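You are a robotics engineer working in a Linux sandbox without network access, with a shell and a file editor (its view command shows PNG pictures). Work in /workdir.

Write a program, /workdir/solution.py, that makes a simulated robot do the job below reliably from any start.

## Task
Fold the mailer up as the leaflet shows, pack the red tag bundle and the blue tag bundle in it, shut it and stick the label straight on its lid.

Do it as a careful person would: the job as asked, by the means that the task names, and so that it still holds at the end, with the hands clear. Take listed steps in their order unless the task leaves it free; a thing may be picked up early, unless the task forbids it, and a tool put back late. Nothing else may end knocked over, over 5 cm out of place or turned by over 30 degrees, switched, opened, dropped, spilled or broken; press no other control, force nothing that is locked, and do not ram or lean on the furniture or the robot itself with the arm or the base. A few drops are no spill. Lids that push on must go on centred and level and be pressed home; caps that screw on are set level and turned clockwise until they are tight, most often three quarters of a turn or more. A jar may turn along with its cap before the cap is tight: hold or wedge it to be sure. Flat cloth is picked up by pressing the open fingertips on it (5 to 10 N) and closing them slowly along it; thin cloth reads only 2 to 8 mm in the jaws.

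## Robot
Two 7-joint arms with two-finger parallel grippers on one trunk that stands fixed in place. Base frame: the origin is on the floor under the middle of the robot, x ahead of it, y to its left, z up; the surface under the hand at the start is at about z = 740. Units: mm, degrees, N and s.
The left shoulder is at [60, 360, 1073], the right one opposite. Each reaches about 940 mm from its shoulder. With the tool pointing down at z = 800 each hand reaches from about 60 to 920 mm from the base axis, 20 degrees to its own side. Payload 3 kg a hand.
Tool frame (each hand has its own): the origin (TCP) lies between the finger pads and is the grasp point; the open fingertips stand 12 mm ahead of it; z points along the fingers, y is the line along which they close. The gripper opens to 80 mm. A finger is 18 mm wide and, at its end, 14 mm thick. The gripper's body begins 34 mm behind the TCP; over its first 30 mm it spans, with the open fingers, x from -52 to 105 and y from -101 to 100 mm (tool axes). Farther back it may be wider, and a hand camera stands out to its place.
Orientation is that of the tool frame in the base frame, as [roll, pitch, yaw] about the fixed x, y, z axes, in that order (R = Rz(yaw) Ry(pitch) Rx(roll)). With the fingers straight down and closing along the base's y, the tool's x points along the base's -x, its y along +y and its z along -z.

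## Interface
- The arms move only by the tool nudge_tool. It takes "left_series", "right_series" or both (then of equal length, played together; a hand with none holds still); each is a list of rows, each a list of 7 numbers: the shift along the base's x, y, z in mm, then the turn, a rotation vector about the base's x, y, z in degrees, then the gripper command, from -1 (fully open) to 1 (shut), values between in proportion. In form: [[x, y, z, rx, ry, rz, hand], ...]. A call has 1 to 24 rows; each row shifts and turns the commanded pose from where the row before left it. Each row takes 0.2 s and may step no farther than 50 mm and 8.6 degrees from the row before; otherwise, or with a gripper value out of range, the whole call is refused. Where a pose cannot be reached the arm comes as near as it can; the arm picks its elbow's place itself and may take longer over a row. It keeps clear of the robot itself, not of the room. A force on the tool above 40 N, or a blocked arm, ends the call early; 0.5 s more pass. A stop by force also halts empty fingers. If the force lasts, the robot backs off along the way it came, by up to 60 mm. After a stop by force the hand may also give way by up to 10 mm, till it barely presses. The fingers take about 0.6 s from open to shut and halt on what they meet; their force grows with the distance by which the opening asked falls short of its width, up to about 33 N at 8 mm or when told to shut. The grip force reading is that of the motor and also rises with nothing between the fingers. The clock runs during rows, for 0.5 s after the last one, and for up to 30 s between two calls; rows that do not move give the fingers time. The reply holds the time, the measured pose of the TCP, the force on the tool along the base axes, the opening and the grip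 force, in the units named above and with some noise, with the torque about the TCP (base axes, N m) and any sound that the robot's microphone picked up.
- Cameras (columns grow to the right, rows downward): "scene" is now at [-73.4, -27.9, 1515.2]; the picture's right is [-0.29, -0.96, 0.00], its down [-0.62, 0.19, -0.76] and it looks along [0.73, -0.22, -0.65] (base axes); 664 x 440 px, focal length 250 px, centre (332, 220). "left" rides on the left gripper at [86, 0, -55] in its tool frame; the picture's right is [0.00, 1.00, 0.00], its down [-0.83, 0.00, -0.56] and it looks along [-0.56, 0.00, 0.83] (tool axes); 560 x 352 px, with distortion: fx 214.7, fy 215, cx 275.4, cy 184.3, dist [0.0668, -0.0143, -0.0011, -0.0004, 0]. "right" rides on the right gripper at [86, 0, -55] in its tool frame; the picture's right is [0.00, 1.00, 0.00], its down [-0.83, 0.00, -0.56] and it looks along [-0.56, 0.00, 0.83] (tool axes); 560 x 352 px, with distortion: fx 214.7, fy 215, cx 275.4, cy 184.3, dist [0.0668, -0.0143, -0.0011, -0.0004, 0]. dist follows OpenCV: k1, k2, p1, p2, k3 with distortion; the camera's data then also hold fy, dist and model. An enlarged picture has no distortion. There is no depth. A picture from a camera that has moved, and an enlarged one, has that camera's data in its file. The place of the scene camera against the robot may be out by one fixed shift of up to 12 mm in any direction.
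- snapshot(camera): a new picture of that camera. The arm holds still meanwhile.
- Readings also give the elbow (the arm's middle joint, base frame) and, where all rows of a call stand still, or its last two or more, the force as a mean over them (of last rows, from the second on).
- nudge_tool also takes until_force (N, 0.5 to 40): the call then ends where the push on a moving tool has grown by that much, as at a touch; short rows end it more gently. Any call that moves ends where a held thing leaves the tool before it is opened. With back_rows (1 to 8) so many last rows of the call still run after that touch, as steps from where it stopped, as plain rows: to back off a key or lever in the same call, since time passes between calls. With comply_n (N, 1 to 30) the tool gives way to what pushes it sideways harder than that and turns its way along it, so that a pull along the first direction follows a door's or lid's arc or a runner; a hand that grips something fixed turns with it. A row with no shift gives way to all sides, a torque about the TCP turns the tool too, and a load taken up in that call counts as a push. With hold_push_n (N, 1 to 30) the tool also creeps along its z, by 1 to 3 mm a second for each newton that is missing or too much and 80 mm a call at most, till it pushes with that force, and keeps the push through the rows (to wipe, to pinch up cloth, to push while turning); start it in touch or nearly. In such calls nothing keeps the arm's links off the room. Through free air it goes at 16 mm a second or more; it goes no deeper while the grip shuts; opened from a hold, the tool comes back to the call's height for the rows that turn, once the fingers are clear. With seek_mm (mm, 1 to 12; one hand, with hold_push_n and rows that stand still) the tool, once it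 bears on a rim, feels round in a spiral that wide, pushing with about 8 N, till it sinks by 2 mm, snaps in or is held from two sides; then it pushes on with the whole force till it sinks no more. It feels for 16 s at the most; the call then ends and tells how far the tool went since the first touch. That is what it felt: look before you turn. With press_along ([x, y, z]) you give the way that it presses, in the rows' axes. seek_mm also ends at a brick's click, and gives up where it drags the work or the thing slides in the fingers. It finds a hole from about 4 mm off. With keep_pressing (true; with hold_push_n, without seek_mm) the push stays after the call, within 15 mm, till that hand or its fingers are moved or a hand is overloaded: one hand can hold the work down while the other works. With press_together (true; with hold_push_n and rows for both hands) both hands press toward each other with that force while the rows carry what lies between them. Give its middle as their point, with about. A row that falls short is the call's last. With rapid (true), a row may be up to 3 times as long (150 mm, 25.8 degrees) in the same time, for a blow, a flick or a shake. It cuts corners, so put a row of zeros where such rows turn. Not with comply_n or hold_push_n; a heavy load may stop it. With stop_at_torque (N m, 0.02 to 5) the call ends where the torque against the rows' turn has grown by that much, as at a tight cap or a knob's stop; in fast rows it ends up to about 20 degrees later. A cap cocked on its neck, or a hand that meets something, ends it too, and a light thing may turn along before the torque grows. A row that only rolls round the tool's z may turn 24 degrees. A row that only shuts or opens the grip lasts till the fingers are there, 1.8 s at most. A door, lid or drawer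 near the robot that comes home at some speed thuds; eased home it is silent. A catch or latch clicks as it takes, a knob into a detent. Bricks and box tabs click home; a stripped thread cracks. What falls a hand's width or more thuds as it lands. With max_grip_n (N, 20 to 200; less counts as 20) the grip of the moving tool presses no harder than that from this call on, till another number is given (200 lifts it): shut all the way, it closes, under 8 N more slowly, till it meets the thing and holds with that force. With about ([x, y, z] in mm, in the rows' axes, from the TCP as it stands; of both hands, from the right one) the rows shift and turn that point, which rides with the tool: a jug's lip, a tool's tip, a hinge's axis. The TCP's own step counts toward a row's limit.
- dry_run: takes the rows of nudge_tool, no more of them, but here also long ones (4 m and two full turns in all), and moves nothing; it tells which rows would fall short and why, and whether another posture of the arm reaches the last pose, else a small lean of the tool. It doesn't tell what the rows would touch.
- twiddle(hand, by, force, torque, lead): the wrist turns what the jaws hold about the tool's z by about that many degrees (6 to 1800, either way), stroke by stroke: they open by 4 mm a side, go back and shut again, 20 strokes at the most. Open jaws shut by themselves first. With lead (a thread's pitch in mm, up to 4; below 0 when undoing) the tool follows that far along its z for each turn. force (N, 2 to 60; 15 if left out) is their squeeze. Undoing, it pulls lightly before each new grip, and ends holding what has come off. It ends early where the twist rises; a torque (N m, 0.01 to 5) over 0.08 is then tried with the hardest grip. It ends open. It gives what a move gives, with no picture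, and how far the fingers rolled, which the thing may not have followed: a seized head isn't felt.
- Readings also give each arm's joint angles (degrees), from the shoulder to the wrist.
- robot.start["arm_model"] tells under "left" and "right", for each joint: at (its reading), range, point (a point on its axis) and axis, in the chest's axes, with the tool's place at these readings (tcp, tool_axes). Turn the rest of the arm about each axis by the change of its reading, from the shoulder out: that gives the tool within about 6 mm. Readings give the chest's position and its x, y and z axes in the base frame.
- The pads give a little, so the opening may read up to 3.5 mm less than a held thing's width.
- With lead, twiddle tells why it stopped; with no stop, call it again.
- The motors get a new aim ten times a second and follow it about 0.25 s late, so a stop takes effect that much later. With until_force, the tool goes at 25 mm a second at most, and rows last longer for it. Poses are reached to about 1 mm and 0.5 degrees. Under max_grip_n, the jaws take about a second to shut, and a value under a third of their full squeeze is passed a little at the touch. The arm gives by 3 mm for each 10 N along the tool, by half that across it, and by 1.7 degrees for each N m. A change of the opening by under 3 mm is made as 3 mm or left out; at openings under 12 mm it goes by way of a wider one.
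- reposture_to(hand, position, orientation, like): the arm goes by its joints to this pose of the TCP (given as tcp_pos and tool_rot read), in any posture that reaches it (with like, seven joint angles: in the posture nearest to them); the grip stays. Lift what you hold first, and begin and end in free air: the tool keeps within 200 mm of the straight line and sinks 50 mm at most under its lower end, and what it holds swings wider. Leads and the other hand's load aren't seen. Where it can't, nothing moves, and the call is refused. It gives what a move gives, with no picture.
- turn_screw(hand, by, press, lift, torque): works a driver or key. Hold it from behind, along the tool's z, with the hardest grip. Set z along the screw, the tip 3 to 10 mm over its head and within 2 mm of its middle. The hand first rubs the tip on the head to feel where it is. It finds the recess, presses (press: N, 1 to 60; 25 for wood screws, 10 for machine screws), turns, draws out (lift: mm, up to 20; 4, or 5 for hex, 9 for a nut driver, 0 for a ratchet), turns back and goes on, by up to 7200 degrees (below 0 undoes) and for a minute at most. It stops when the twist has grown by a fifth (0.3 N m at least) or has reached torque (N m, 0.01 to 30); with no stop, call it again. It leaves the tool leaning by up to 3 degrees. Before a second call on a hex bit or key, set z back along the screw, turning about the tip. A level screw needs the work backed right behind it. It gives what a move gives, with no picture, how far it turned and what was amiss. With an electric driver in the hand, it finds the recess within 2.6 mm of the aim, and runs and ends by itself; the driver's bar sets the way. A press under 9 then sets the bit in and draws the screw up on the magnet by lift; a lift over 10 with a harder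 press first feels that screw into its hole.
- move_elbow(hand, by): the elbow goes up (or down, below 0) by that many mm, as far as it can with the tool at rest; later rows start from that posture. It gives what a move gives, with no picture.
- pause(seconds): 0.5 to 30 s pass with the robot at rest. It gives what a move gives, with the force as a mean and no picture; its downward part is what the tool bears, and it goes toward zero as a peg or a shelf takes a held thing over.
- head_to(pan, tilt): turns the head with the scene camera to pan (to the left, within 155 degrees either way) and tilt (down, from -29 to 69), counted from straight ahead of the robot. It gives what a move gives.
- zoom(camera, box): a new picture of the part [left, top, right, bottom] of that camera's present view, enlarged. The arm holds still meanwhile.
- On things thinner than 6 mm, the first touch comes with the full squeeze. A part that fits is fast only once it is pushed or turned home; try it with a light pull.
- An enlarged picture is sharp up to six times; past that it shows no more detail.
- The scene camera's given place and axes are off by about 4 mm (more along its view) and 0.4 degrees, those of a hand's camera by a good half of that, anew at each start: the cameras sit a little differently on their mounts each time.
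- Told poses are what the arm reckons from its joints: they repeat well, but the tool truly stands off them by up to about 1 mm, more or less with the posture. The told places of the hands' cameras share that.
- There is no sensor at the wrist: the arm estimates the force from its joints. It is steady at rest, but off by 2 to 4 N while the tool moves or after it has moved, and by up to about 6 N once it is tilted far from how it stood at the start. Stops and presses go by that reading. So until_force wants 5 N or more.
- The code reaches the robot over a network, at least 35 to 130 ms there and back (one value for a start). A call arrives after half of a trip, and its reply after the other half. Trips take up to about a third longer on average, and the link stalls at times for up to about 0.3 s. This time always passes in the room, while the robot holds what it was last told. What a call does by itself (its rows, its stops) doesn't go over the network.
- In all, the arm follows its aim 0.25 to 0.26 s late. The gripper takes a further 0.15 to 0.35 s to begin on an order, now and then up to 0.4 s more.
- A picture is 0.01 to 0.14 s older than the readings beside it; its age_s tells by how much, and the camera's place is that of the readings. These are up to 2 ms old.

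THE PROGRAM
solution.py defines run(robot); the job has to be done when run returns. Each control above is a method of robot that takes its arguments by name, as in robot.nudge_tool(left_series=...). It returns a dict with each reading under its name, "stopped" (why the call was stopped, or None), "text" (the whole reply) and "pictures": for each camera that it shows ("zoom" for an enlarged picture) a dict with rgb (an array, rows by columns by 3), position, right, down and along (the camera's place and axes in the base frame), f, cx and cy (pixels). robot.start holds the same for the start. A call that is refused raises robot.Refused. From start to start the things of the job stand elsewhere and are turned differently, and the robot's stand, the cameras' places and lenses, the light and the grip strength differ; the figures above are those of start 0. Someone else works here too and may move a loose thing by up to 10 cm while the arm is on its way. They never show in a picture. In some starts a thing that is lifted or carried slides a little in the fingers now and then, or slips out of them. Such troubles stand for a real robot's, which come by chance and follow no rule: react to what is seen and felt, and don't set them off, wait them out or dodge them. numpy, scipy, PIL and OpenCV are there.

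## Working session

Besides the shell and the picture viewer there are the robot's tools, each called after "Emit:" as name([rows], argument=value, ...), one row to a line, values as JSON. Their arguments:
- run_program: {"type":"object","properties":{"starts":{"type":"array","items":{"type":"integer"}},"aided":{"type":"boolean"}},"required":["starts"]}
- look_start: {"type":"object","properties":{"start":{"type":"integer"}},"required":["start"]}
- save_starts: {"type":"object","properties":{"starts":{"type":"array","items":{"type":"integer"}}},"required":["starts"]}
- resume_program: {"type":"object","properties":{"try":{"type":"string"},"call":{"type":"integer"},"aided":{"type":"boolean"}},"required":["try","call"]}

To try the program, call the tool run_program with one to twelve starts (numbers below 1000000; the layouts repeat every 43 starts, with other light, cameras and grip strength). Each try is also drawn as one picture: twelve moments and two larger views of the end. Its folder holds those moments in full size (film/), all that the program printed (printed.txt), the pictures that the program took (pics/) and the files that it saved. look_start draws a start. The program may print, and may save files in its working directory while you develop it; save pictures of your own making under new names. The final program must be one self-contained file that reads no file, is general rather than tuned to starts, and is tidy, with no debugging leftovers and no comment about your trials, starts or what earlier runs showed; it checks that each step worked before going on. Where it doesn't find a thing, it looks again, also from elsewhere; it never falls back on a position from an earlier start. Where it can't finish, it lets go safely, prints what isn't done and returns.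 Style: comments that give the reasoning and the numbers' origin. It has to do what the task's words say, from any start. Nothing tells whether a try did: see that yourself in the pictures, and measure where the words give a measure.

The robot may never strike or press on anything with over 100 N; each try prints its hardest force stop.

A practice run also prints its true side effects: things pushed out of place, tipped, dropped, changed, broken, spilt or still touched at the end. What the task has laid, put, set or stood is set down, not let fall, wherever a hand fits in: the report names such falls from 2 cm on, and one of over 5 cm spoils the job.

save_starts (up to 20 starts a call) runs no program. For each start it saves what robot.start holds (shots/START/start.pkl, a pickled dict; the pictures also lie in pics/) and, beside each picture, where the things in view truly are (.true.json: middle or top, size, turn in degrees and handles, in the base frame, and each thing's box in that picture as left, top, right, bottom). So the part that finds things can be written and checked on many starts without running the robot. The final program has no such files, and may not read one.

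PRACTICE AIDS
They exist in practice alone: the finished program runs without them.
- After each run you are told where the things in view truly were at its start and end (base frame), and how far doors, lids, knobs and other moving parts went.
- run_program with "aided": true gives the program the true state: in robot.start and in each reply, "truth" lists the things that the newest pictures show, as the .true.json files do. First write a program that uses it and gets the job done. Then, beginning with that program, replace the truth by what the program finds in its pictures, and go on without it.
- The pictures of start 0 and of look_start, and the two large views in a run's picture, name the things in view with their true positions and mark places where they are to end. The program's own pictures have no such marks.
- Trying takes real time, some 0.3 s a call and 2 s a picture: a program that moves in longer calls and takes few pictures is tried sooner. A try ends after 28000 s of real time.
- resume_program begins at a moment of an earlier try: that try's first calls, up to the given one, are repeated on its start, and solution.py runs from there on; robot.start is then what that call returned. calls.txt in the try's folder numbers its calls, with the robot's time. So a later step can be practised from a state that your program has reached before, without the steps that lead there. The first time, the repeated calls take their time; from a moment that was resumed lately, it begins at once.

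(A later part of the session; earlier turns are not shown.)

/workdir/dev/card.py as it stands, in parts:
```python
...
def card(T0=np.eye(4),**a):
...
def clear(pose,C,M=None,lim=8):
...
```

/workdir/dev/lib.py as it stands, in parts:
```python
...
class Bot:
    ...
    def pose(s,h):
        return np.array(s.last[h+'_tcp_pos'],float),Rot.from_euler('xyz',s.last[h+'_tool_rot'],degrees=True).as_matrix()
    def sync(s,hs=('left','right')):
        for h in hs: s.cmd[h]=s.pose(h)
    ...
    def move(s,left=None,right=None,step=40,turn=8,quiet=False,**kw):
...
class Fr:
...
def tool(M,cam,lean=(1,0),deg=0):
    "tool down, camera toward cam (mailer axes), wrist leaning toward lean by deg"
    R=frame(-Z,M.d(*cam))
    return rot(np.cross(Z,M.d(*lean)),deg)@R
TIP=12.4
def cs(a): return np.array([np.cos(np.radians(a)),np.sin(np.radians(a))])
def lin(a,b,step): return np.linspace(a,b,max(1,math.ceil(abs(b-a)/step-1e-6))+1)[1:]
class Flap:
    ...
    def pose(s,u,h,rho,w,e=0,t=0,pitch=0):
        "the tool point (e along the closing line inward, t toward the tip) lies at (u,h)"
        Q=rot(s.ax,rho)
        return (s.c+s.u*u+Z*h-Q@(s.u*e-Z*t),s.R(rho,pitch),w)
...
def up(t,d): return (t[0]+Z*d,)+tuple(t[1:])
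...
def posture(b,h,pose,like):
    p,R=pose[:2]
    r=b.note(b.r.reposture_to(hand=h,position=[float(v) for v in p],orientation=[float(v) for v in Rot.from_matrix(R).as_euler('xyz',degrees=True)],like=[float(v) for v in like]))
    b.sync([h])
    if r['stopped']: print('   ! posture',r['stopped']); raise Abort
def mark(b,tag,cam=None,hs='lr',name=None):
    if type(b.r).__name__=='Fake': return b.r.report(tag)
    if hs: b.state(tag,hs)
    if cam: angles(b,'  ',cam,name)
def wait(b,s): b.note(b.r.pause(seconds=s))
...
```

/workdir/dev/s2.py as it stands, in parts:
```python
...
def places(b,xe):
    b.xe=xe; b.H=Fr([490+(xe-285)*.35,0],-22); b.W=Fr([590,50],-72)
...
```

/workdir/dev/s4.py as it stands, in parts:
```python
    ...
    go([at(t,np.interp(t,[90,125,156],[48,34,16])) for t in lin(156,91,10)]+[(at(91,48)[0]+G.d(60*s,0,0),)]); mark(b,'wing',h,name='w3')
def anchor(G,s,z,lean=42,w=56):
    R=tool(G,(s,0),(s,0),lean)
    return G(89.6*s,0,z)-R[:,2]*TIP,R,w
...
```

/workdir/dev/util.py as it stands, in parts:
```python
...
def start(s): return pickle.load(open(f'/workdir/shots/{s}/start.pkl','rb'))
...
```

```bash
cd /workdir; cat dev/card.py; cat dev/fake.py; cat dev/sim.py; cat dev/mont.py; ls runs | tail -8; cat runs/083_start9/printed.txt
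```

```text
"""Card model (mailer axes, table at z=0) and its clearance from a hand."""
def RT(axis,p,deg):
    T=np.eye(4); T[:3,:3]=rot(axis,deg); T[:3,3]=np.array(p)-T[:3,:3]@np.array(p,float); return T
def rect(x0,x1,y0,y1): return [(x0,y0),(x1,y0),(x1,y1),(x0,y1)]
EAR=[(85,57.5),(131.5,57.5),(135.5,61),(135.5,94),(111,108),(85,109.5)]
WING=[(77,114),(88,116),(100,125),(110,138),(125.5,158),(125.5,192),(78,209)]
_c={}
def fill(poly,step=3):
    k=tuple(map(tuple,poly))
    if k not in _c:
        P=np.array(poly,np.float32); lo,hi=P.min(0),P.max(0)
        g=[(x,y) for x in np.arange(lo[0],hi[0],step) for y in np.arange(lo[1],hi[1],step) if cv2.pointPolygonTest(P,(float(x),float(y)),False)>0]
        for a,b in zip(P,np.roll(P,1,0)): g+=[tuple(a+(b-a)*t) for t in np.linspace(0,1,int(np.linalg.norm(b-a)/1.5)+2)]
        _c[k]=np.c_[g,np.full(len(g),1.25),np.ones(len(g))]
    return _c[k]
def card(T0=np.eye(4),**a):
    g=lambda k:a.get(k,0); h=1.25; out={}
    def add(n,poly,T): out[n]=(fill(poly)@T.T)[:,:3]
    add('base',rect(-88,88,-54,54),T0)
    F=T0@RT(-X,(0,-54,h),g('F')); B=T0@RT(X,(0,54,h),g('B')); L=B@RT(X,(0,111,h),g('L')); K=L@RT(X,(0,215.6,h),g('T'))
    add('F',rect(-85,85,-111,-54),F); add('B',rect(-85,85,54,111),B); add('L',rect(-77.5,77.5,111,215.6),L)
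    add('T',[(-72.5,215.6),(72.5,215.6),(72.5,252),(58,267),(-58,267),(-72.5,252)],K)
    for s,n in((1,'r'),(-1,'l')):
        m=lambda P,sy=1:[(s*x,sy*y) for x,y in P]; H=lambda x,k:RT(-s*Y,(s*x,0,h),g(k+n))
        add('fe'+n,m(EAR,-1),F@H(85,'fe')); add('be'+n,m(EAR),B@H(85,'be')); add('w'+n,m(WING),L@H(77,'w'))
        O=T0@H(88.3,'o'); P=O@H(145.3,'t'); I=P@H(152,'i')
        add('o'+n,m(rect(88.3,145.3,-55.7,55.7)),O); add('t'+n,m(rect(145.3,152,-52,52)),P); add('i'+n,m(rect(152,209,-52,52)),I)
    return out
def boxd(Q,lo,hi):
    d=np.maximum(np.array(lo)-Q,Q-np.array(hi)); return np.linalg.norm(np.maximum(d,0),axis=1)+np.minimum(d.max(1),0)
BOX=dict(body=((-31,-102,-110),(31,102,-34)),box=((-52,-25,-88),(-30,25,-45)),cam=((31,-18,-85),(110,18,-50)),wrist=((-50,-50,-260),(50,50,-110)))
def clear(pose,C,M=None,lim=8):
    "the parts of the hand within lim of a panel or of the table"
    p,R,w=pose[:3]
    if M is not None: p,R=M.inv(p),M.R.T@R
    out=[]
    for n,P in C.items():
        Q=(P-p)@R
        for k,(lo,hi) in BOX.items(): out.append((boxd(Q,lo,hi).min()-1.25,k+'/'+n))
        for s in(1,-1):
            U=Q.copy(); U[:,1]=s*U[:,1]-w/2; th=14+12*(12.4-np.clip(U[:,2],-34,12.4))/46.4
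            d=np.c_[abs(U[:,0])-9,np.maximum(-U[:,1],U[:,1]-th),np.maximum(U[:,2]-12.4,-34-U[:,2])]
            out.append(((np.linalg.norm(np.maximum(d,0),axis=1)+np.minimum(d.max(1),0)).min()-1.25,'f%+d/'%s+n))
    for k,(lo,hi) in dict(BOX,f=((-9,-w/2-14,-34),(9,w/2+14,12.4))).items():
        out.append((p[2]+np.minimum(R[2]*lo,R[2]*hi).sum(),k+'/table'))
    return ' '.join('%s=%.0f'%(n,d) for d,n in sorted(out) if d<lim)
"""Kinematic stand-in for the robot and clearance models, for offline design."""
import sys; sys.path.insert(0,'/workdir/dev')
from util import start
import numpy as np, math
from scipy.spatial.transform import Rotation as Rot
exec(open('/workdir/dev/kin.py').read())
ST=start(9); ARM={h:Arm(ST['arm_model'][h]) for h in('left','right')}
def spheres(h,q,w):
    p,R,P,A=ARM[h].fk(q); x,y,z=R.T; out=[]
    def seg(a,b,r,name):
        n=max(2,int(np.linalg.norm(b-a)/22)+1)
        out.extend((*(a+(b-a)*t),r,name) for t in np.linspace(0,1,n))
    seg(P[1]-[0,0,333],P[1],75,0); seg(P[1],P[2],68,1); seg(P[3]-A[3]*55,P[3]+A[3]*55,60,2); seg(P[4]-A[4]*384*np.sign(A[4]@(P[4]-P[3])),P[4],62,3)
    seg(P[4]-A[5]*50,P[4]+A[5]*50,52,4); seg(p-z*245,p-z*135,52,5)
    seg(p-z*68-y*72,p-z*68+y*72,38,6); seg(p-z*66-x*25,p-z*66+x*88,27,7)
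    for s in(1,-1): seg(p+z*3+s*y*(w/2+7),p-z*30+s*y*(w/2+12),11,8)
    return np.array(out)
PART='base upper elbow fore wrist flange hand cam finger'.split()
def gap(ql,wl,qr,wr):
    a,b=spheres('left',ql,wl),spheres('right',qr,wr)
    d=np.linalg.norm(a[:,None,:3]-b[None,:,:3],axis=2)-a[:,3,None]-b[None,:,3]; i,j=np.unravel_index(d.argmin(),d.shape)
    return d.min(),PART[int(a[i,4])]+'/'+PART[int(b[j,4])]
def margin(h,q):
    lim=ARM[h].lim; m=np.minimum(q-lim[:,0],lim[:,1]-q); m=np.r_[m,abs(q[5])+5]; return m.min(),m.argmin()+1
import os; VERB=os.environ.get('V')
class Refused(Exception): pass
class Fake:
    Refused=Refused
    def __init__(s,q=None):
        s.q={h:np.array(q[h] if q else ST[h+'_joint angles'],float) for h in ARM}; s.w={h:80. for h in ARM}; s.reset()
        s.start=dict(s.reply(),arm_model=ST['arm_model'],pictures={})
    def reset(s): s.log=dict(gap=(999,''),left=(999,0),right=(999,0),err=0,low=999,wall=999)
    def watch(s):
        L=s.log; L['gap']=min(L['gap'],gap(s.q['left'],s.w['left'],s.q['right'],s.w['right']))
        for h in ARM:
            L[h]=min(L[h],margin(h,s.q[h])); c=spheres(h,s.q[h],s.w[h]); L['wall']=min(L['wall'],(c[:,1]-c[:,3]).min()+570); c=c[(c[:,4]>0)&(c[:,4]<6)]; L['low']=min(L['low'],(c[:,2]-c[:,3]).min()-740)
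    def report(s,tag):
        L=s.log; print('%-10s gap %4.0f %-13s L %3.0f@%d R %3.0f@%d low %3.0f wall %3.0f e%.0f'%(tag,*L['gap'],*L['left'],*L['right'],L['low'],L['wall'],L['err']),*[str(s.q[h].round().astype(int).tolist()).replace(' ','') for h in ARM if VERB]) if VERB or L['gap'][0]<60 or min(L['left'][0],L['right'][0])<20 or L['wall']<20 or L['err']>1 or L['low']<15 else 0; s.reset()
    def reply(s):
        r=dict(stopped=None,text='time_s',truth=[])
        for h in ARM:
            p,R,P,_=ARM[h].fk(s.q[h]); r.update({h+'_tcp_pos':p,h+'_tool_rot':Rot.from_matrix(R).as_euler('xyz',degrees=True),h+'_wrist_force':np.zeros(3),h+'_torque':np.zeros(3),h+'_gripper_width':max(s.w[h],2.8),h+'_gripper_force':0,h+'_joint angles':s.q[h].copy(),h+'_elbow':P[3]})
        return r
    def nudge_tool(s,left_series=None,right_series=None,**kw):
        rows={h:v for h,v in(('left',left_series),('right',right_series)) if v}; cur={h:ARM[h].fk(s.q[h])[:2] for h in rows}
        for k in range(len(next(iter(rows.values())))):
            for h,v in rows.items():
                r=np.array(v[k]); cur[h]=(cur[h][0]+r[:3],Rot.from_rotvec(np.radians(r[3:6])).as_matrix()@cur[h][1]); s.w[h]=40*(1-r[6])
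                if abs(r[:6]).max()>0: s.q[h],e=ARM[h].ik(s.q[h],*cur[h]); s.log['err']=max(s.log['err'],e)
            s.watch()
        return s.reply()
    def reposture_to(s,hand,position,orientation,like=None):
        q0=s.q[hand]; like=np.array(like if like is not None else q0,float)
        q,e=ARM[hand].ik(like,np.array(position),Rot.from_euler('xyz',orientation,degrees=True).as_matrix(),pull=like,n=150); s.log['err']=max(s.log['err'],e)
        for t in np.linspace(0,1,8): s.q[hand]=q0+(q-q0)*t; s.watch()
        return s.reply()
    def pause(s,**k): return s.reply()
    def head_to(s,**k): return s.reply()
import sys
for f in('lib','fake','card','s2','s3','s4'):
    try: exec(open(f'/workdir/dev/{f}.py').read())
    except FileNotFoundError: pass
for xe in map(int,sys.argv[1].split(',')):
    print('== xe',xe); b=Bot(Fake()); b.move(left=(np.array([500,330,900]),hand(90,90,15)),right=(np.array([500,-130,900]),hand(270,270,15))); b.r.reset()
    places(b,xe); M=Fr([min(xe-35,380)+111,94],-90); exec(sys.argv[2])
import sys,glob,os
from PIL import Image,ImageDraw
# mont.py run cols scale names...
run=sorted(glob.glob(f'/workdir/runs/{sys.argv[1]}*'))[-1]; cols=int(sys.argv[2]); sc=float(sys.argv[3])
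names=sys.argv[4:]
fs=[]
for n in names: fs+=sorted(glob.glob(f'{run}/p_{n}.png'))
ims=[Image.open(f) for f in fs]
w=int(max(i.width for i in ims)*sc); h=int(max(i.height for i in ims)*sc)
W=Image.new('RGB',(w*cols,h*((len(ims)+cols-1)//cols)))
for k,(i,f) in enumerate(zip(ims,fs)):
    i=i.resize((int(i.width*sc),int(i.height*sc)),Image.LANCZOS); ImageDraw.Draw(i).text((4,2),os.path.basename(f)[2:-4],fill=(255,255,0)); W.paste(i,(w*(k%cols),h*(k//cols)))
W.save('/workdir/t.png')
076_start9
077_start9
078_start9
079_start9
080_start9
081_start9
082_start9
083_start9
anchor l -99.9,1.1,66.3 e-2.0,1.1,6.1 F-2.4,-2.7,13.8 w55.8 g0 | r 221.5,-21.4,199.8 e0.3,-0.4,0.3 F-0.0,2.9,-0.4 w48.0 g0
   L=2.0 @594,-51,741 y-109 t0
behind l -99.7,1.7,65.4 e-1.8,1.7,5.2 F-2.4,-2.6,11.0 w55.8 g0 | r 0.4,88.5,217.9 e0.4,0.2,0.8 F0.2,0.4,0.8 w0.0 g29
   L=2.0 @594,-51,741 y-109 t0
4 l -99.9,1.7,65.2 e-2.0,1.7,5.0 F-2.5,-2.1,10.6 w55.8 g0 | r 0.6,-83.9,88.7 e0.6,0.2,0.3 F-0.7,0.2,-0.5 w0.0 g30
   L=84 TF=2.3 @594,-51,741 y-109 t0
1,8 l -99.9,1.7,65.2 e-2.0,1.7,5.0 F-2.6,-2.4,11.0 w55.8 g0 | r -0.2,-106.6,67.8 e-0.2,1.0,2.1 F0.4,1.9,1.7 w0.0 g30
   L=88 TF=9.6 @594,-51,741 y-109 t0
1,18 l -99.9,1.7,65.2 e-2.0,1.7,5.0 F-2.4,-1.9,10.6 w55.8 g0 | r -0.1,-106.3,61.8 e-0.1,0.2,2.3 F0.0,2.4,4.9 w0.0 g30
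   L=87 TF=17 @594,-51,741 y-109 t0
2,30 l -99.9,1.7,65.2 e-2.0,1.7,5.0 F-2.7,-2.2,10.7 w55.8 g0 | r -0.0,-104.4,56.7 e-0.0,-0.6,2.9 F-0.2,-1.1,5.5 w0.0 g30
   L=87 TF=24 @594,-51,741 y-109 t0
3,45 l -99.9,1.7,65.2 e-2.0,1.7,5.0 F-2.5,-1.8,10.7 w55.8 g0 | r -0.2,-100.5,49.8 e-0.2,-1.9,1.6 F1.6,-4.0,3.9 w0.0 g30
   L=87 TF=35 @594,-51,741 y-109 t0
5,60 l -100.5,3.1,65.0 e-2.6,3.1,4.8 F-2.5,0.9,9.1 w56.0 g1 | r 0.6,-93.7,46.8 e0.6,-1.8,1.1 F3.6,-6.3,2.1 w0.0 g30
   L=87 TF=42 @598,-52,741 y-108 t0
8,72 l -101.0,3.3,64.5 e-3.1,3.3,4.3 F-2.1,2.2,9.6 w56.3 g2 | r 0.8,-87.9,48.2 e0.8,-1.9,0.8 F2.9,-4.8,0.6 w0.0 g30
   L=87 TF=43 @602,-54,741 y-106 t0
13,80 l -101.0,3.2,64.4 e-3.1,3.2,4.2 F-2.1,2.0,9.7 w56.2 g2 | r -0.1,-83.7,55.4 e-0.1,-1.2,-0.1 F1.5,-2.7,1.9 w0.0 g30
   L=88 TF=35 @604,-55,741 y-105 t0
19,88 l -100.7,2.8,64.4 e-2.8,2.8,4.2 F-1.5,1.7,8.9 w56.2 g2 | r 0.1,-77.5,66.0 e0.1,0.8,0.5 F-0.3,1.3,1.1 w0.0 g30
   L=87 TF=24 @605,-56,741 y-104 t0
26,97 l -100.7,2.8,64.4 e-2.8,2.8,4.2 F-1.7,1.7,9.1 w56.2 g1 | r 0.1,-71.6,77.7 e0.1,0.5,0.9 F0.1,1.4,0.5 w0.0 g30
   L=83 TF=24 @605,-56,741 y-104 t0
32,106 l -100.7,2.8,64.4 e-2.8,2.8,4.2 F-1.6,1.4,8.9 w56.2 g1 | r 0.6,-64.3,86.8 e0.6,0.6,1.1 F-0.4,0.7,1.6 w0.0 g30
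   L=80 TF=23 @605,-56,741 y-104 t0
34,111 l -100.7,2.8,64.3 e-2.8,2.8,4.1 F-1.7,1.6,9.1 w56.2 g1 | r 0.6,-59.6,89.1 e0.6,1.3,0.9 F0.3,-0.3,1.3 w0.0 g30
   L=80 TF=23 @605,-56,741 y-104 t0
in l -100.7,2.8,64.3 e-2.8,2.8,4.1 F-1.7,1.3,9.1 w56.2 g1 | r 0.1,-62.0,70.3 e0.1,1.1,1.0 F-0.2,1.2,1.5 w0.0 g30
   L=87 TF=22 @605,-56,741 y-104 t0
let l -100.8,2.8,64.7 e-2.9,2.8,4.5 F-1.7,1.3,9.1 w56.2 g1 | r 0.2,-76.3,125.1 e0.2,0.8,0.8 F-0.1,0.7,0.7 w0.0 g30
   L=63 TF=22 @605,-56,741 y-104 t0
10 r 0.5,-21.6,92.7 e0.5,0.7,1.0 F-0.1,2.1,0.9 w0.0 g30
   L=80 TF=21 @605,-57,741 y-104 t0
shut r 0.5,-22.6,76.5 e0.5,1.1,5.1 F3.5,-1.3,10.0 w0.0 g30
   L=88 TF=16 @605,-57,741 y-104 t0
off r 0.4,-22.0,192.4 e0.4,0.2,0.7 F1.5,1.2,0.3 w0.0 g30
   L=54 TF=16 @605,-57,741 y-104 t0
20s r 0.2,-21.8,192.1 e0.2,0.4,0.4 F1.5,1.8,0.5 w0.0 g30
   L=54 TF=16 @604,-58,741 y-103 t0
```

View /workdir/start0/pics/000_scene.png

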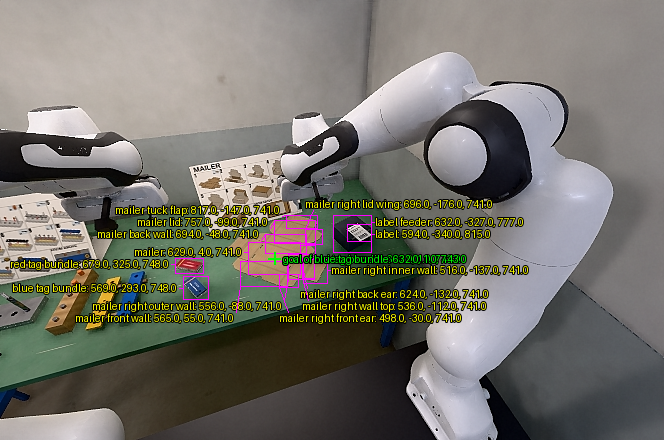

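```bash
cd /workdir; ls runs/083_start9; python3 dev/mont.py 083 3 0.8 c1 v30 v60 v88 c3 c6; ls *.png pics | head -30
```

```text
calls.txt
film
film.png
p_c1.pkl
p_c1.png
p_c2.pkl
p_c2.png
p_c3.pkl
p_c3.png
p_c4.pkl
p_c4.png
p_c5.pkl
p_c5.png
p_c6.pkl
p_c6.png
p_v106.pkl
p_v106.png
p_v111.pkl
p_v111.png
p_v18.pkl
p_v18.png
p_v30.pkl
p_v30.png
p_v45.pkl
p_v45.png
p_v60.pkl
p_v60.png
p_v72.pkl
p_v72.png
p_v8.pkl
p_v8.png
p_v80.pkl
p_v80.png
p_v88.pkl
p_v88.png
p_v97.pkl
p_v97.png
pics
printed.txt
solution.py
t.png
t0.png
t1.png
t2.png

pics:
```

View /workdir/t.png

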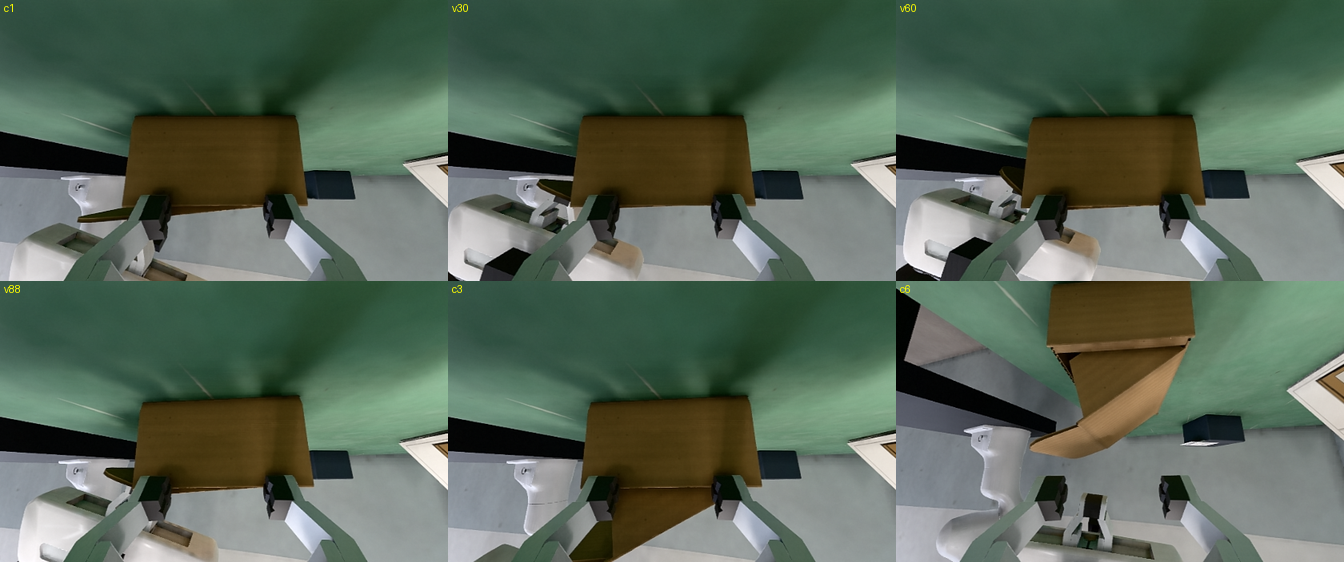

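```bash
cd /workdir; python3 - <<'E'
s=open('dev/s4.py').read()
s=s[:s.index('def anchor')]
s+='''def anchor(G,s,z,lean=42,w=76):
    R=tool(G,(s,0),(s,0),lean)
    return G(89.6*s,0,z)-R[:,2]*TIP,R,w
def lid_points(phi,th):
    "tuck crease, and the directions of lid and tuck, as (y,z)"
    dL=np.array([-cs(phi)[0],cs(phi)[1]]); d=np.array([-cs(phi-th)[0],cs(phi-th)[1]])
    return np.array([54,58.25])+104.6*dL,dL,d
def outer(d): return np.array([d[1],-d[0]])
def lid_pinch(G,s,phi,th,w=0,b=40,x=-20,pitch=10):
    C,dL,d=lid_points(phi,th); P=C+b*d
    return Flap(G(x*s,0,0),G.d(0,-1),G.d(-s,0)).pose(-P[0],P[1],90-phi+th,w,pitch=pitch)
def vee(G,s,phi,th,a,b,x=0,pitch=12,w=None,rho=None):
    "rear finger's tip on the lid a from the tuck's crease, front finger's tip on the tuck b from it"
    C,dL,d=lid_points(phi,th); A=C-a*dL+1.25*outer(dL); B=C+b*d+1.25*outer(d); v=A-B
    w=np.hypot(*v) if w is None else w; rho=np.degrees(np.arctan2(v[1],v[0])) if rho is None else rho
    return Flap(G(x*s,0,0),G.d(0,-1),G.d(-s,0)).pose(-A[0],A[1],rho,w,-w/2,TIP+9*np.tan(np.radians(pitch)),pitch=pitch)
def prefold(b,G,s,top=107,back=25):
    b.M=G; h,o=('right','left')[::s]; go=lambda l,**k:b.move(**{o:l},**k); hold=lambda l,**k:b.move(**{h:l},**k)
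    posture(b,h,(anchor(G,s,130)[0]+G.d(40*s,0),anchor(G,s,0)[1]),[-5,46,29,105,35,40,-119]); hold([anchor(G,s,68)]*2); b.sync([h]); hold([anchor(G,s,48)]*2,step=3); mark(b,'anchor',h)
    at=lambda t,w=0,**k:lid_pinch(G,s,90+back*t/top,t,w,**k)
    posture(b,o,at(0,b=110),[21,15,2,124,38,26,-82]); go([at(0,60,b=90),at(0,60)]); go([at(0)]*4); mark(b,'pinch',h)
    for t0,t1 in((0,50),(50,90),(90,top)): go([at(t) for t in lin(t0,t1,7)]); mark(b,'fold',h,name='f%d'%t1)
    wait(b,2)
    go([lid_pinch(G,s,np.interp(t,[62,top],[97,90+back]),t) for t in lin(top,62,7)]); mark(b,'back',h)
    go([lid_pinch(G,s,97,62,40)]*3+[lid_pinch(G,s,97,62,40,b=85)]); mark(b,'free',h,name='f0')
def close(b,G,s,T=110,A=40,B=32):
    b.M=G; h,o=('right','left')[::s]; go=lambda l,**k:b.move(**{o:l},**k); hold=lambda l,**k:b.move(**{h:l},**k)
    pull=lambda t:vee(G,s,t,60,12,B,w=80,rho=np.interp(t,[45,90],[-15,0]))
    go([(pull(104)[0]+G.d(0,-60,90),),up(pull(104),50),pull(104)]); mark(b,'behind',h,o[0])
    go([pull(t) for t in lin(104,43,5)]); mark(b,'43',h,o[0],name='c0')
    go([vee(G,s,42,45,A,B,w=80),vee(G,s,42,45,A,B)]); mark(b,'vee',h,name='c1')
    for t0,t1 in((45,75),(75,95),(95,T)): go([vee(G,s,np.interp(t,[45,T],[42,35]),t,A,B) for t in lin(t0,t1,6)]); mark(b,'tuck',h,name='v%d'%t1)
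    go([vee(G,s,t,T,A,B) for t in lin(35,24,2)]); mark(b,'in',h,name='c2')
    p,R,w=vee(G,s,24,T,A,B); rho=22
    go([vee(G,s,24,T,A,B,w=w+14,rho=r) for r in(15,5,-5,-15,-25)]); mark(b,'let',h,name='c3')
    top=lambda t:vee(G,s,t,T,A,B,w=np.interp(t,[8,24],[20,w+14]),rho=np.interp(t,[4,24],[0,-25]))
    go([top(t) for t in lin(24,8,3)]); mark(b,'8',h,o[0])
    go([top(t) for t in lin(8,-4,2)]); mark(b,'shut',h,o[0],name='c4')
    go([up(top(0),15),up(top(0),100)]); mark(b,'off',h,o[0],name='c5'); hold([anchor(G,s,70),anchor(G,s,160)]); wait(b,20); mark(b,'20s',h,o[0],name='c6')
'''
open('dev/s4.py','w').write(s)
E
cat > dev/k7.py <<'E'
G=Fr([594,-51],-108.6); s=-1
base=dict(F=90,B=90,fer=90,fel=90,ber=90,bel=90,tr=90,tl=90,ir=90,il=90,wr=90,wl=90,ol=90); base['or']=90
for t in(0,50,80,95,107):
    phi=90+25*t/107; print(t,clear(lid_pinch(G,s,phi,t),card(L=90-phi,T=t,**base),G,12))
for t in(104,90,70,55,43):
    print('pull',t,clear(vee(G,s,t,60,12,32,w=80,rho=np.interp(t,[45,90],[-15,0])),card(L=90-t,T=60,**base),G,12))
for phi,t in((42,60),(38,85),(35,110),(24,110)):
    p=vee(G,s,phi,t,40,32); print('vee',phi,t,round(p[2],1),clear(p,card(L=90-phi,T=t,**base),G,12))
prefold(b,G,s); close(b,G,s)
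E
V=1 python3 dev/sim.py 437 "b.move(left=(np.array([600,330,1000]),hand(180)),right=(np.array([560,-300,1000]),hand(180))); b.r.reset(); exec(open('dev/k7.py').read())"
```

```text
== xe 437
0 f-1/T=-1 f+1/T=-1
50 f-1/T=-1 f+1/T=-1
80 f-1/T=-1 f+1/T=-1
95 f-1/T=-1 f+1/T=-1
107 f-1/T=-1 f+1/T=-1 body/F=12
pull 104 body/T=-7 f-1/L=-3 f-1/T=-3 cam/T=4
pull 90 f-1/L=-0 f-1/T=0 body/T=2
pull 70 f-1/L=0 f-1/T=5
pull 55 f-1/L=0 f-1/T=8
pull 43 f-1/L=0 f-1/T=10
vee 42 60 63.7 f-1/L=1 f+1/T=1
vee 38 85 55.0 f-1/L=1 f+1/T=1
vee 35 110 43.8 f-1/L=1 f+1/T=1 body/L=12 body/T=12
vee 24 110 43.8 f-1/L=1 f+1/T=1 f+1/F=6 body/L=12 body/T=12
anchor     gap  272 wrist/hand    L  46@8 R  41@4 low 106 wall 105 e0 [-4,47,29,103,34,41,-119] [1,-2,6,133,0,50,7]
pinch      gap  117 wrist/hand    L  46@8 R  41@4 low 106 wall 105 e0 [-4,47,29,103,34,41,-119] [28,21,-4,112,14,41,-57]
fold       gap  111 wrist/cam     L  46@8 R   5@8 low 106 wall 135 e0 [-4,47,29,103,34,41,-119] [72,28,-50,127,-37,0,-6]
fold       gap   94 cam/hand      L  46@8 R  11@8 low 106 wall 135 e0 [-4,47,29,103,34,41,-119] [101,82,-78,131,-19,-22,18]
fold       gap   83 cam/cam       L  46@8 R   0@2 low 105 wall 135 e9 [-4,47,29,103,34,41,-119] [106,99,-75,130,5,-19,12]
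back       gap   87 cam/cam       L  46@8 R   7@2 low 106 wall 135 e0 [-4,47,29,103,34,41,-119] [97,54,-72,134,-19,-15,-1]
free       gap   98 wrist/cam     L  46@8 R  16@8 low 106 wall 135 e0 [-4,47,29,103,34,41,-119] [107,50,-77,139,-19,-11,-2]
behind     gap   80 wrist/cam     L  46@8 R   6@8 low 106 wall 135 e0 [-4,47,29,103,34,41,-119] [44,26,-18,112,28,38,-64]
43         gap   83 cam/finger    L  46@8 R  41@8 low 106 wall 135 e0 [-4,47,29,103,34,41,-119] [44,23,-14,117,35,48,-64]
vee        gap   77 cam/cam       L  46@8 R  62@8 low 106 wall 135 e0 [-4,47,29,103,34,41,-119] [39,30,-14,108,38,57,-67]
tuck       gap   75 cam/cam       L  46@8 R  41@8 low 106 wall 135 e0 [-4,47,29,103,34,41,-119] [46,27,-16,118,35,36,-66]
tuck       gap   74 cam/cam       L  46@8 R  28@8 low 106 wall 135 e0 [-4,47,29,103,34,41,-119] [51,26,-18,123,32,23,-63]
tuck       gap   74 cam/cam       L  46@8 R  19@8 low 106 wall 135 e0 [-4,47,29,103,34,41,-119] [55,27,-20,126,29,14,-61]
in         gap   74 finger/finger L  46@8 R   5@8 low 106 wall 135 e0 [-4,47,29,103,34,41,-119] [65,32,-26,130,27,0,-55]
let        gap   68 cam/cam       L  46@8 R  13@8 low 106 wall 135 e0 [-4,47,29,103,34,41,-119] [34,32,-9,107,38,58,-67]
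8          gap   61 cam/cam       L  46@8 R  37@8 low 106 wall 135 e0 [-4,47,29,103,34,41,-119] [42,31,-12,117,35,32,-67]
shut       gap   59 cam/cam       L  46@8 R  29@8 low 106 wall 135 e0 [-4,47,29,103,34,41,-119] [44,32,-12,119,35,24,-67]
off        gap   64 cam/cam       L  46@8 R  31@8 low 106 wall 135 e0 [-4,47,29,103,34,41,-119] [49,19,-19,121,26,34,-59]
20s        gap   58 cam/cam       L  47@8 R  39@8 low 128 wall 135 e0 [-6,34,31,106,35,49,-113] [49,19,-19,121,26,34,-59]
```

```bash
cd /workdir; python3 - <<'E'
s=open('dev/s4.py').read()
s=s.replace("def prefold(b,G,s,top=107,back=25)","def prefold(b,G,s,top=107,back=60)")
s=s.replace("[62,top],[97,90+back]","[62,top],[105,90+back]").replace("lid_pinch(G,s,97,62,40)]*3+[lid_pinch(G,s,97,62,40,b=85)]","lid_pinch(G,s,105,62,40)]*3+[lid_pinch(G,s,105,62,40,b=85)]")
s=s.replace("""    go([(pull(104)[0]+G.d(0,-60,90),),up(pull(104),50),pull(104)]); mark(b,'behind',h,o[0])
    go([pull(t) for t in lin(104,43,5)])""","""    posture(b,o,up(pull(122),70),[18,32,0,92,16,60,-65]); go([pull(122)]); mark(b,'behind',h,o[0])
    go([pull(t) for t in lin(122,43,5)])""")
s=s.replace("pull=lambda t:vee(G,s,t,60,12,B,w=80,rho=np.interp(t,[45,90],[-15,0]))","pull=lambda t:vee(G,s,t,60,np.interp(t,[90,122],[11,14]),B,w=80,rho=np.interp(t,[45,90,122],[-15,0,8]))")
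open('dev/s4.py','w').write(s)
s=open('dev/k7.py').read()
s=s.replace("phi=90+25*t/107","phi=90+60*t/107").replace("for t in(104,90,70,55,43):","for t,L in((122,-18),(122,-10),(108,-18),(100,-10),(90,0),(70,20)):").replace("vee(G,s,t,60,12,32,w=80,rho=np.interp(t,[45,90],[-15,0])),card(L=90-t,","vee(G,s,t,60,np.interp(t,[90,122],[11,14]),32,w=80,rho=np.interp(t,[45,90,122],[-15,0,8])),card(L=L,")
open('dev/k7.py','w').write(s)
E
V=1 python3 dev/sim.py 437 "b.move(left=(np.array([600,330,1000]),hand(180)),right=(np.array([560,-300,1000]),hand(180))); b.r.reset(); exec(open('dev/k7.py').read())"; python3 -c "
import sys; sys.path.insert(0,'dev')
from util import start
print([j['range'] for j in start(9)['arm_model']['right']['joints']])"
```

```text
== xe 437
0 f-1/T=-1 f+1/T=-1
50 f-1/T=-1 f+1/T=-1
80 f-1/T=-1 f+1/T=-1
95 f-1/T=-1 f+1/T=-1
107 f-1/T=-1 f+1/T=-1
pull 122 body/T=-24 cam/T=-16 box/T=-4
pull 122 body/T=-25 cam/T=-8 box/T=-5 body/L=9
pull 108 body/T=-11 f-1/L=-5 f-1/T=-5 cam/T=-1 box/T=10
pull 100 body/T=-6 f-1/L=-3 f-1/T=-3 cam/T=5
pull 90 f-1/L=-0 f-1/T=0 body/T=3
pull 70 f-1/L=0 f-1/T=5
vee 42 60 63.7 f-1/L=1 f+1/T=1
vee 38 85 55.0 f-1/L=1 f+1/T=1
vee 35 110 43.8 f-1/L=1 f+1/T=1 body/L=12 body/T=12
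vee 24 110 43.8 f-1/L=1 f+1/T=1 f+1/F=6 body/L=12 body/T=12
anchor     gap  272 wrist/hand    L  46@8 R  41@4 low 106 wall 105 e0 [-4,47,29,103,34,41,-119] [1,-2,6,133,0,50,7]
pinch      gap  117 wrist/hand    L  46@8 R  41@4 low 106 wall 105 e0 [-4,47,29,103,34,41,-119] [28,21,-4,112,14,41,-57]
fold       gap  117 wrist/hand    L  46@8 R  21@8 low 106 wall 135 e0 [-4,47,29,103,34,41,-119] [39,24,-16,118,-5,16,-43]
fold       gap   95 cam/hand      L  46@8 R   6@8 low 106 wall 135 e0 [-4,47,29,103,34,41,-119] [62,38,-42,120,-16,-5,-25]
fold       gap   91 cam/hand      L  46@8 R  13@8 low 106 wall 135 e0 [-4,47,29,103,34,41,-119] [70,49,-51,120,-12,-13,-20]
back       gap   92 cam/hand      L  46@8 R  15@8 low 106 wall 135 e0 [-4,47,29,103,34,41,-119] [87,42,-62,131,-10,-10,-21]
free       gap  101 wrist/cam     L  46@8 R  12@8 low 106 wall 135 e0 [-4,47,29,103,34,41,-119] [98,38,-70,136,-10,-7,-21]
behind     gap   86 cam/finger    L  46@8 R   6@8 low 106 wall 135 e0 [-4,47,29,103,34,41,-119] [28,28,-2,114,9,24,-54]
43         gap   85 cam/finger    L  46@8 R  31@8 low 106 wall 135 e0 [-4,47,29,103,34,41,-119] [23,22,7,118,24,43,-59]
vee        gap   79 cam/cam       L  46@8 R  57@8 low 106 wall 135 e0 [-4,47,29,103,34,41,-119] [19,29,7,109,26,52,-61]
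tuck       gap   76 cam/cam       L  46@8 R  37@8 low 106 wall 135 e0 [-4,47,29,103,34,41,-119] [26,26,4,119,20,32,-58]
tuck       gap   75 cam/cam       L  46@8 R  24@8 low 106 wall 135 e0 [-4,47,29,103,34,41,-119] [32,25,0,124,14,19,-52]
tuck       gap   75 cam/cam       L  46@8 R  16@8 low 106 wall 135 e0 [-4,47,29,103,34,41,-119] [40,26,-7,127,8,11,-46]
in         gap   75 cam/cam       L  46@8 R   5@8 low 106 wall 135 e0 [-4,47,29,103,34,41,-119] [59,30,-24,131,1,-2,-35]
let        gap   70 cam/cam       L  46@8 R  10@8 low 106 wall 135 e0 [-4,47,29,103,34,41,-119] [13,32,14,108,24,52,-60]
8          gap   63 cam/cam       L  46@8 R  32@8 low 106 wall 135 e0 [-4,47,29,103,34,41,-119] [21,30,9,119,16,27,-56]
shut       gap   62 cam/cam       L  46@8 R  24@8 low 106 wall 135 e0 [-4,47,29,103,34,41,-119] [25,31,7,121,14,19,-54]
off        gap   66 cam/cam       L  46@8 R  26@8 low 106 wall 135 e0 [-4,47,29,103,34,41,-119] [25,18,5,122,12,31,-51]
20s        gap   61 cam/cam       L  47@8 R  36@8 low 128 wall 135 e0 [-6,34,31,106,35,49,-113] [25,18,5,122,12,31,-51]Traceback (most recent call last):
  File "<string>", line 4, in <module>
    print([j['range'] for j in start(9)['arm_model']['right']['joints']])
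                               ~~~~~~~~~~~~~~~~~~~~~~~~~~~~~~^^^^^^^^^^
KeyError: 'joints'
```

```bash
cd /workdir; python3 - <<'E'
s=open('dev/s4.py').read()
s=s.replace("back=60)","back=50)").replace("[62,top],[105,90+back]","[62,top],[90,90+back]").replace("lid_pinch(G,s,105,62,40)]*3+[lid_pinch(G,s,105,62,40,b=85)]","lid_pinch(G,s,90,62,30)]*3+[lid_pinch(G,s,96,62,50,b=85)]")
s=s.replace("np.interp(t,[90,122],[11,14]),B,w=80,rho=np.interp(t,[45,90,122],[-15,0,8])","9,B,w=80,rho=-15").replace("pull(122)","pull(114)").replace("lin(122,43,5)","lin(114,43,5)")
open('dev/s4.py','w').write(s)
s=open('dev/k7.py').read()
s=s.replace("phi=90+60*t/107","phi=90+50*t/107").replace("np.interp(t,[90,122],[11,14]),32,w=80,rho=np.interp(t,[45,90,122],[-15,0,8])","9,32,w=80,rho=-15").replace("(122,-18),(122,-10)","(114,-18),(114,-5)")
open('dev/k7.py','w').write(s)
E
V=1 python3 dev/sim.py 437 "b.move(left=(np.array([600,330,1000]),hand(180)),right=(np.array([560,-300,1000]),hand(180))); b.r.reset(); exec(open('dev/k7.py').read())" | cut -c1-150 | sed -n 7,22p; grep -n "lim" dev/kin.py | head -3; python3 -c "
import sys; sys.path.insert(0,'dev')
from util import start
print([j['range'] for j in start(9)['arm_model']['right']['joints']] if 0 else str(start(9)['arm_model']['right'])[:1500])"
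cat > dev/r.py <<'E'
def run(robot):
    b=Bot(robot); places(b,437); G=b.M=b.W=Fr([594,-51],-108.6); b.only='L TF'.split(); prefold(b,G,-1); close(b,G,-1)
E
dev/mk.sh dev/lib.py dev/s2.py dev/s3.py dev/s4.py dev/r.py
```

```text
pull 114 body/T=2 f-1/L=9 f-1/T=9
pull 114 f+1/T=-4
pull 108 f-1/L=-0 f-1/T=-0 body/T=3
pull 100 f-1/L=0 f-1/T=1 body/T=9
pull 90 f-1/L=0 f-1/T=2
pull 70 f-1/L=0 f-1/T=5
vee 42 60 63.7 f-1/L=1 f+1/T=1
vee 38 85 55.0 f-1/L=1 f+1/T=1
vee 35 110 43.8 f-1/L=1 f+1/T=1 body/L=12 body/T=12
vee 24 110 43.8 f-1/L=1 f+1/T=1 f+1/F=6 body/L=12 body/T=12
anchor     gap  272 wrist/hand    L  46@8 R  41@4 low 106 wall 105 e0 [-4,47,29,103,34,41,-119] [1,-2,6,133,0,50,7]
pinch      gap  117 wrist/hand    L  46@8 R  41@4 low 106 wall 105 e0 [-4,47,29,103,34,41,-119] [28,21,-4,112,14,41,-57]
fold       gap  117 wrist/hand    L  46@8 R  16@8 low 106 wall 135 e0 [-4,47,29,103,34,41,-119] [46,23,-22,122,-13,11,-35]
fold       gap   93 cam/hand      L  46@8 R   6@8 low 106 wall 135 e0 [-4,47,29,103,34,41,-119] [77,47,-58,124,-20,-12,-12]
fold       gap   90 cam/hand      L  46@8 R  14@6 low 106 wall 135 e0 [-4,47,29,103,34,41,-119] [84,63,-65,124,-12,-19,-7]
back       gap   91 cam/hand      L  46@8 R  14@6 low 106 wall 135 e0 [-4,47,29,103,34,41,-119] [104,65,-73,137,-6,-18,-5]
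3:        s.at=np.array(m['at']); s.lim=np.array(m['range']); s.pt=np.array(m['point'])+[0,0,1073]; s.ax=np.array(m['axis']); s.ax/=np.linalg.norm(s.ax,axis=1)[:,None]
19:            dq*=min(1,.2/max(abs(dq).max(),1e-9)); q=np.clip(q+np.degrees(dq),*s.lim.T)
{'at': [4.96, 7.57, 0.69, 118.9, -0.13, 53.47, 5.79], 'range': [[-164.0, 164.0], [-99.0, 99.0], [-164.0, 164.0], [6.0, 174.0], [-164.0, 164.0], [-33.0, 179.0], [-209.0, 119.0]], 'point': [[60.0, -360.0, 0.0], [60.0, -360.0, 0.0], [101.5, -356.4, 313.2], [182.9, -348.3, 302.4], [539.0, -312.9, 140.5], [539.0, -312.9, 140.5], [626.6, -304.1, 33.6]], 'axis': [[0.0, 0.0, 1.0], [-0.0865, 0.9963, 0.0], [0.1313, 0.0114, 0.9913], [-0.0984, 0.9951, 0.0016], [0.8002, 0.0801, -0.5944], [-0.0998, 0.995, -0.0003], [0.0011, -0.0002, -1.0]], 'slides': [False, False, False, False, False, False, False], 'tcp': [626.7, -304.1, -66.4], 'tool_axes': [[-1.0, 0.0011, -0.0011], [0.0011, 1.0, -0.0002], [0.0011, -0.0002, -1.0]]}
```

Emit:
resume_program(try="080_start9", call=265, aided=true)

```text
start 9: the program ran to its end; ended at 525 s after 45 calls; force stops 0; side effects: none; picture: runs/084_start9/film.png
truly, at the start (base frame, mm): mailer middle [561.0, -145.0, 741.0], turned -88.0 degrees; red tag bundle middle [630.0, 182.0, 748.0], turned -117.0 degrees; mailer inside top [565.0, -145.0, 743.0], turned -88.0 degrees; blue tag bundle middle [755.0, 134.0, 748.0], turned -159.0 degrees; label middle [728.0, -439.0, 815.0], turned -119.0 degrees; mailer right back ear middle [646.0, -251.0, 741.0], turned to 0.0 degrees (shut 90.0, open 0.0); mailer right wall top middle [566.0, -294.0, 741.0], turned to 0.0 degrees (shut 90.0, open 0.0); mailer right inner wall middle [567.0, -326.0, 741.0], turned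 to 0.0 degrees (shut 90.0, open 0.0); mailer right outer wall middle [565.0, -262.0, 741.0], turned to -0.0 degrees (shut 90.0, open 0.0); mailer right lid wing middle [728.0, -238.0, 741.0], turned to 0.0 degrees (shut 90.0, open 0.0); mailer right front ear middle [483.0, -257.0, 741.0], turned to -0.0 degrees (shut 90.0, open 0.0); mailer back wall middle [644.0, -143.0, 741.0], turned to -0.0 degrees (shut 90.0, open 0.0); label feeder middle [764.0, -458.0, 777.0], turned -119.0 degrees; mailer lid middle [724.0, -140.0, 741.0], turned to -0.0 degrees (shut 90.0, open 0.0); mailer left inner wall middle [555.0, 35.0, 741.0], turned to 0.0 degrees (shut 90.0, open 0.0); mailer front wall middle [479.0, -148.0, 741.0], turned to 0.0 degrees (shut 90.0, open 0.0)
truly, at the end (base frame, mm): label middle [728.0, -439.0, 815.0], turned -119.0 degrees; mailer left wall top middle [619.0, 25.0, 799.0], turned to 87.9 degrees (shut 90.0, open 0.0); mailer lid middle [589.0, -55.0, 796.0], turned to 91.5 degrees (shut 90.0, open 0.0); mailer left lid wing middle [617.0, 17.0, 775.0], turned to 88.9 degrees (shut 90.0, open 0.0); mailer left outer wall middle [620.0, 28.0, 770.0], turned to 89.5 degrees (shut 90.0, open 0.0); mailer left inner wall middle [618.0, 21.0, 771.0], turned to 91.4 degrees (shut 90.0, open 0.0); mailer right wall top middle [558.0, -134.0, 799.0], turned to 87.1 degrees (shut 90.0, open 0.0); mailer front wall middle [538.0, -35.0, 770.0], turned to 89.3 degrees (shut 90.0, open 0.0); mailer tuck flap middle [541.0, -37.0, 769.0], turned to 88.1 degrees (shut 90.0, open 0.0); mailer back wall middle [639.0, -74.0, 770.0], turned to 91.0 degrees (shut 90.0, open 0.0); mailer right inner wall middle [560.0, -131.0, 771.0], turned to 92.2 degrees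 (shut 90.0, open 0.0); mailer right outer wall middle [557.0, -138.0, 770.0], turned to 89.5 degrees (shut 90.0, open 0.0); mailer leaflet middle [973.0, -60.0, 873.0], turned -94.0 degrees; head plate middle [640.0, 397.0, 758.0], turned 0.0 degrees; plate rest middle [640.0, 436.0, 746.0], turned -90.0 degrees
truly, parts that move: mailer right back ear turns from 90 (shut) to 0 (open) degrees: 0 at the start, 0 to 0 on the way, 0 at the end; mailer right wall top turns from 90 (shut) to 0 (open) degrees: 0 at the start, 0 to 87.1 on the way, 87.1 at the end; mailer right inner wall turns from 90 (shut) to 0 (open) degrees: 0 at the start, 0 to 92.2 on the way, 92.2 at the end; mailer right outer wall turns from 90 (shut) to 0 (open) degrees: -0 at the start, -0 to 89.5 on the way, 89.5 at the end; mailer right lid wing turns from 90 (shut) to 0 (open) degrees: 0 at the start, 0 to 90.8 on the way, 90.7 at the end; mailer right front ear turns from 90 (shut) to 0 (open) degrees: -0 at the start, -0 to 89.5 on the way, 89.5 at the end; mailer back wall turns from 90 (shut) to 0 (open) degrees: -0 at the start, -0 to 91.3 on the way, 91 at the end; mailer lid turns from 90 (shut) to 0 (open) degrees: -0 at the start, -47.1 to 91.5 on the way, 91.5 at the end
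.1 F-0.3,2.4,-1.4 w48.0 g0
   L=2.0 @594,-51,741 y-109 t0
pinch l -100.3,1.9,65.0 e-2.4,1.9,7.8 F-3.1,-2.3,17.5 w75.8 g0 | r 20.8,53.3,204.5 e0.8,-0.7,1.6 F0.1,0.9,3.7 w2.8 g40
   TF=-0.9 @594,-51,741 y-109 t0
fold l -100.3,2.0,64.9 e-2.4,2.0,7.7 F-2.4,-1.0,16.2 w75.8 g0 | r 20.6,76.7,194.3 e0.6,-0.9,4.3 F-1.1,-0.7,8.3 w2.8 g40
   L=-15 TF=45 @595,-52,741 y-108 t0
fold l -100.4,2.1,64.8 e-2.5,2.1,7.6 F-2.7,-1.6,16.5 w75.8 g0 | r 20.4,94.9,166.0 e0.4,0.5,3.3 F-2.6,2.2,5.6 w2.8 g40
   L=-38 TF=89 @595,-52,741 y-108 t0
fold l -100.4,2.1,64.8 e-2.5,2.1,7.6 F-3.0,-1.4,17.0 w75.8 g0 | r 20.2,101.1,150.3 e0.2,0.5,3.0 F-0.3,1.9,4.5 w2.8 g40
   L=-47 TF=107 @595,-52,741 y-109 t0
back l -100.2,2.1,64.6 e-2.3,2.1,7.4 F-2.7,-0.9,16.0 w75.8 g0 | r 20.8,18.6,182.9 e0.8,-0.1,1.3 F-0.6,0.6,-1.4 w2.8 g40
   L=-1.8 TF=63 @594,-52,741 y-109 t0
free l -100.2,2.1,64.6 e-2.3,2.1,7.4 F-3.0,-1.7,16.5 w75.8 g0 | r 20.3,-5.7,210.4 e0.3,-0.2,0.6 F-0.2,0.0,-2.1 w49.8 g0
   L=-12 TF=59 @594,-52,741 y-109 t0
behind r -0.5,58.3,168.5 e-0.5,-0.8,-0.8 F0.2,0.1,0.1 w79.8 g0
   L=-18 TF=56 @594,-52,741 y-109 t0
43 r -0.6,-50.9,148.1 e-0.6,-0.9,-0.4 F1.8,2.4,1.9 w79.9 g0
   L=46 TF=56 @594,-52,741 y-109 t0
vee l -100.0,2.1,63.6 e-2.1,2.1,6.4 F-1.9,0.5,13.0 w75.6 g0 | r -0.1,-19.4,128.5 e-0.1,-0.3,0.1 F3.1,2.5,2.3 w67.9 g0
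   L=45 TF=56 @592,-52,742 y-110 t0
tuck l -100.1,2.1,63.4 e-2.2,2.1,6.2 F-1.0,1.1,12.1 w75.6 g0 | r -0.1,-24.5,117.1 e-0.1,-1.2,0.1 F2.3,0.8,3.8 w58.9 g1
   L=50 TF=76 @592,-52,741 y-110 t0
tuck l -100.0,1.9,63.4 e-2.1,1.9,6.2 F-1.1,0.6,12.6 w75.6 g0 | r 0.1,-24.8,110.0 e0.1,-1.3,-0.2 F1.2,-0.1,2.5 w50.6 g0
   L=53 TF=96 @592,-53,741 y-110 t0
tuck l -100.0,1.9,63.3 e-2.1,1.9,6.1 F-0.9,0.8,12.2 w75.6 g0 | r -0.4,-24.4,106.7 e-0.4,-1.9,0.7 F0.7,-2.3,4.5 w44.2 g0
   L=55 TF=108 @592,-53,741 y-110 t0
in l -99.9,1.7,63.3 e-2.0,1.7,6.1 F-1.7,0.2,11.4 w75.6 g0 | r -0.6,-31.5,90.6 e-0.6,-1.3,0.1 F1.5,-2.2,2.9 w42.2 g3
   L=65 TF=112 @592,-53,741 y-110 t0
let l -99.9,1.6,62.9 e-2.0,1.6,5.7 F-2.2,-0.4,11.2 w75.7 g0 | r 0.1,-25.3,110.1 e0.1,-0.6,-0.8 F0.5,1.4,2.1 w58.2 g0
   L=64 TF=104 @590,-54,741 y-111 t0
8 r 0.4,-19.0,83.6 e0.4,-0.5,-0.0 F1.5,-0.6,3.1 w20.2 g0
   L=83 TF=96 @589,-54,741 y-111 t0
shut r -0.5,-21.6,71.4 e-0.5,-1.1,2.1 F2.5,-2.8,9.1 w19.9 g0
   L=92 TF=88 @589,-54,741 y-111 t0
off r 0.6,-21.6,172.6 e0.6,-1.0,-1.2 F-0.3,0.8,0.1 w20.2 g0
   L=92 TF=88 @589,-54,742 y-111 t0
20s r 0.2,-21.3,172.4 e0.2,-0.7,-1.4 F0.5,-0.2,1.4 w20.2 g0
   L=92 TF=88 @589,-55,741 y-111 t0
```

```bash
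cd /workdir; python3 dev/mont.py 084 3 0.8 f107 c0 v110 c2 c4 c6; head -5 runs/084_start9/printed.txt; grep -c . runs/084_start9/calls.txt; tail -2 runs/084_start9/calls.txt
```

```text
anchor l -99.7,1.7,65.5 e-1.8,1.7,8.3 F-3.2,-4.7,18.7 w75.8 g0 | r 221.4,-21.4,199.6 e0.2,-0.5,0.1 F-0.3,2.4,-1.4 w48.0 g0
   L=2.0 @594,-51,741 y-109 t0
pinch l -100.3,1.9,65.0 e-2.4,1.9,7.8 F-3.1,-2.3,17.5 w75.8 g0 | r 20.8,53.3,204.5 e0.8,-0.7,1.6 F0.1,0.9,3.7 w2.8 g40
   TF=-0.9 @594,-51,741 y-109 t0
fold l -100.3,2.0,64.9 e-2.4,2.0,7.7 F-2.4,-1.0,16.2 w75.8 g0 | r 20.6,76.7,194.3 e0.6,-0.9,4.3 F-1.1,-0.7,8.3 w2.8 g40
310
309 525.0 s pause
310 525.1 s snapshot
```

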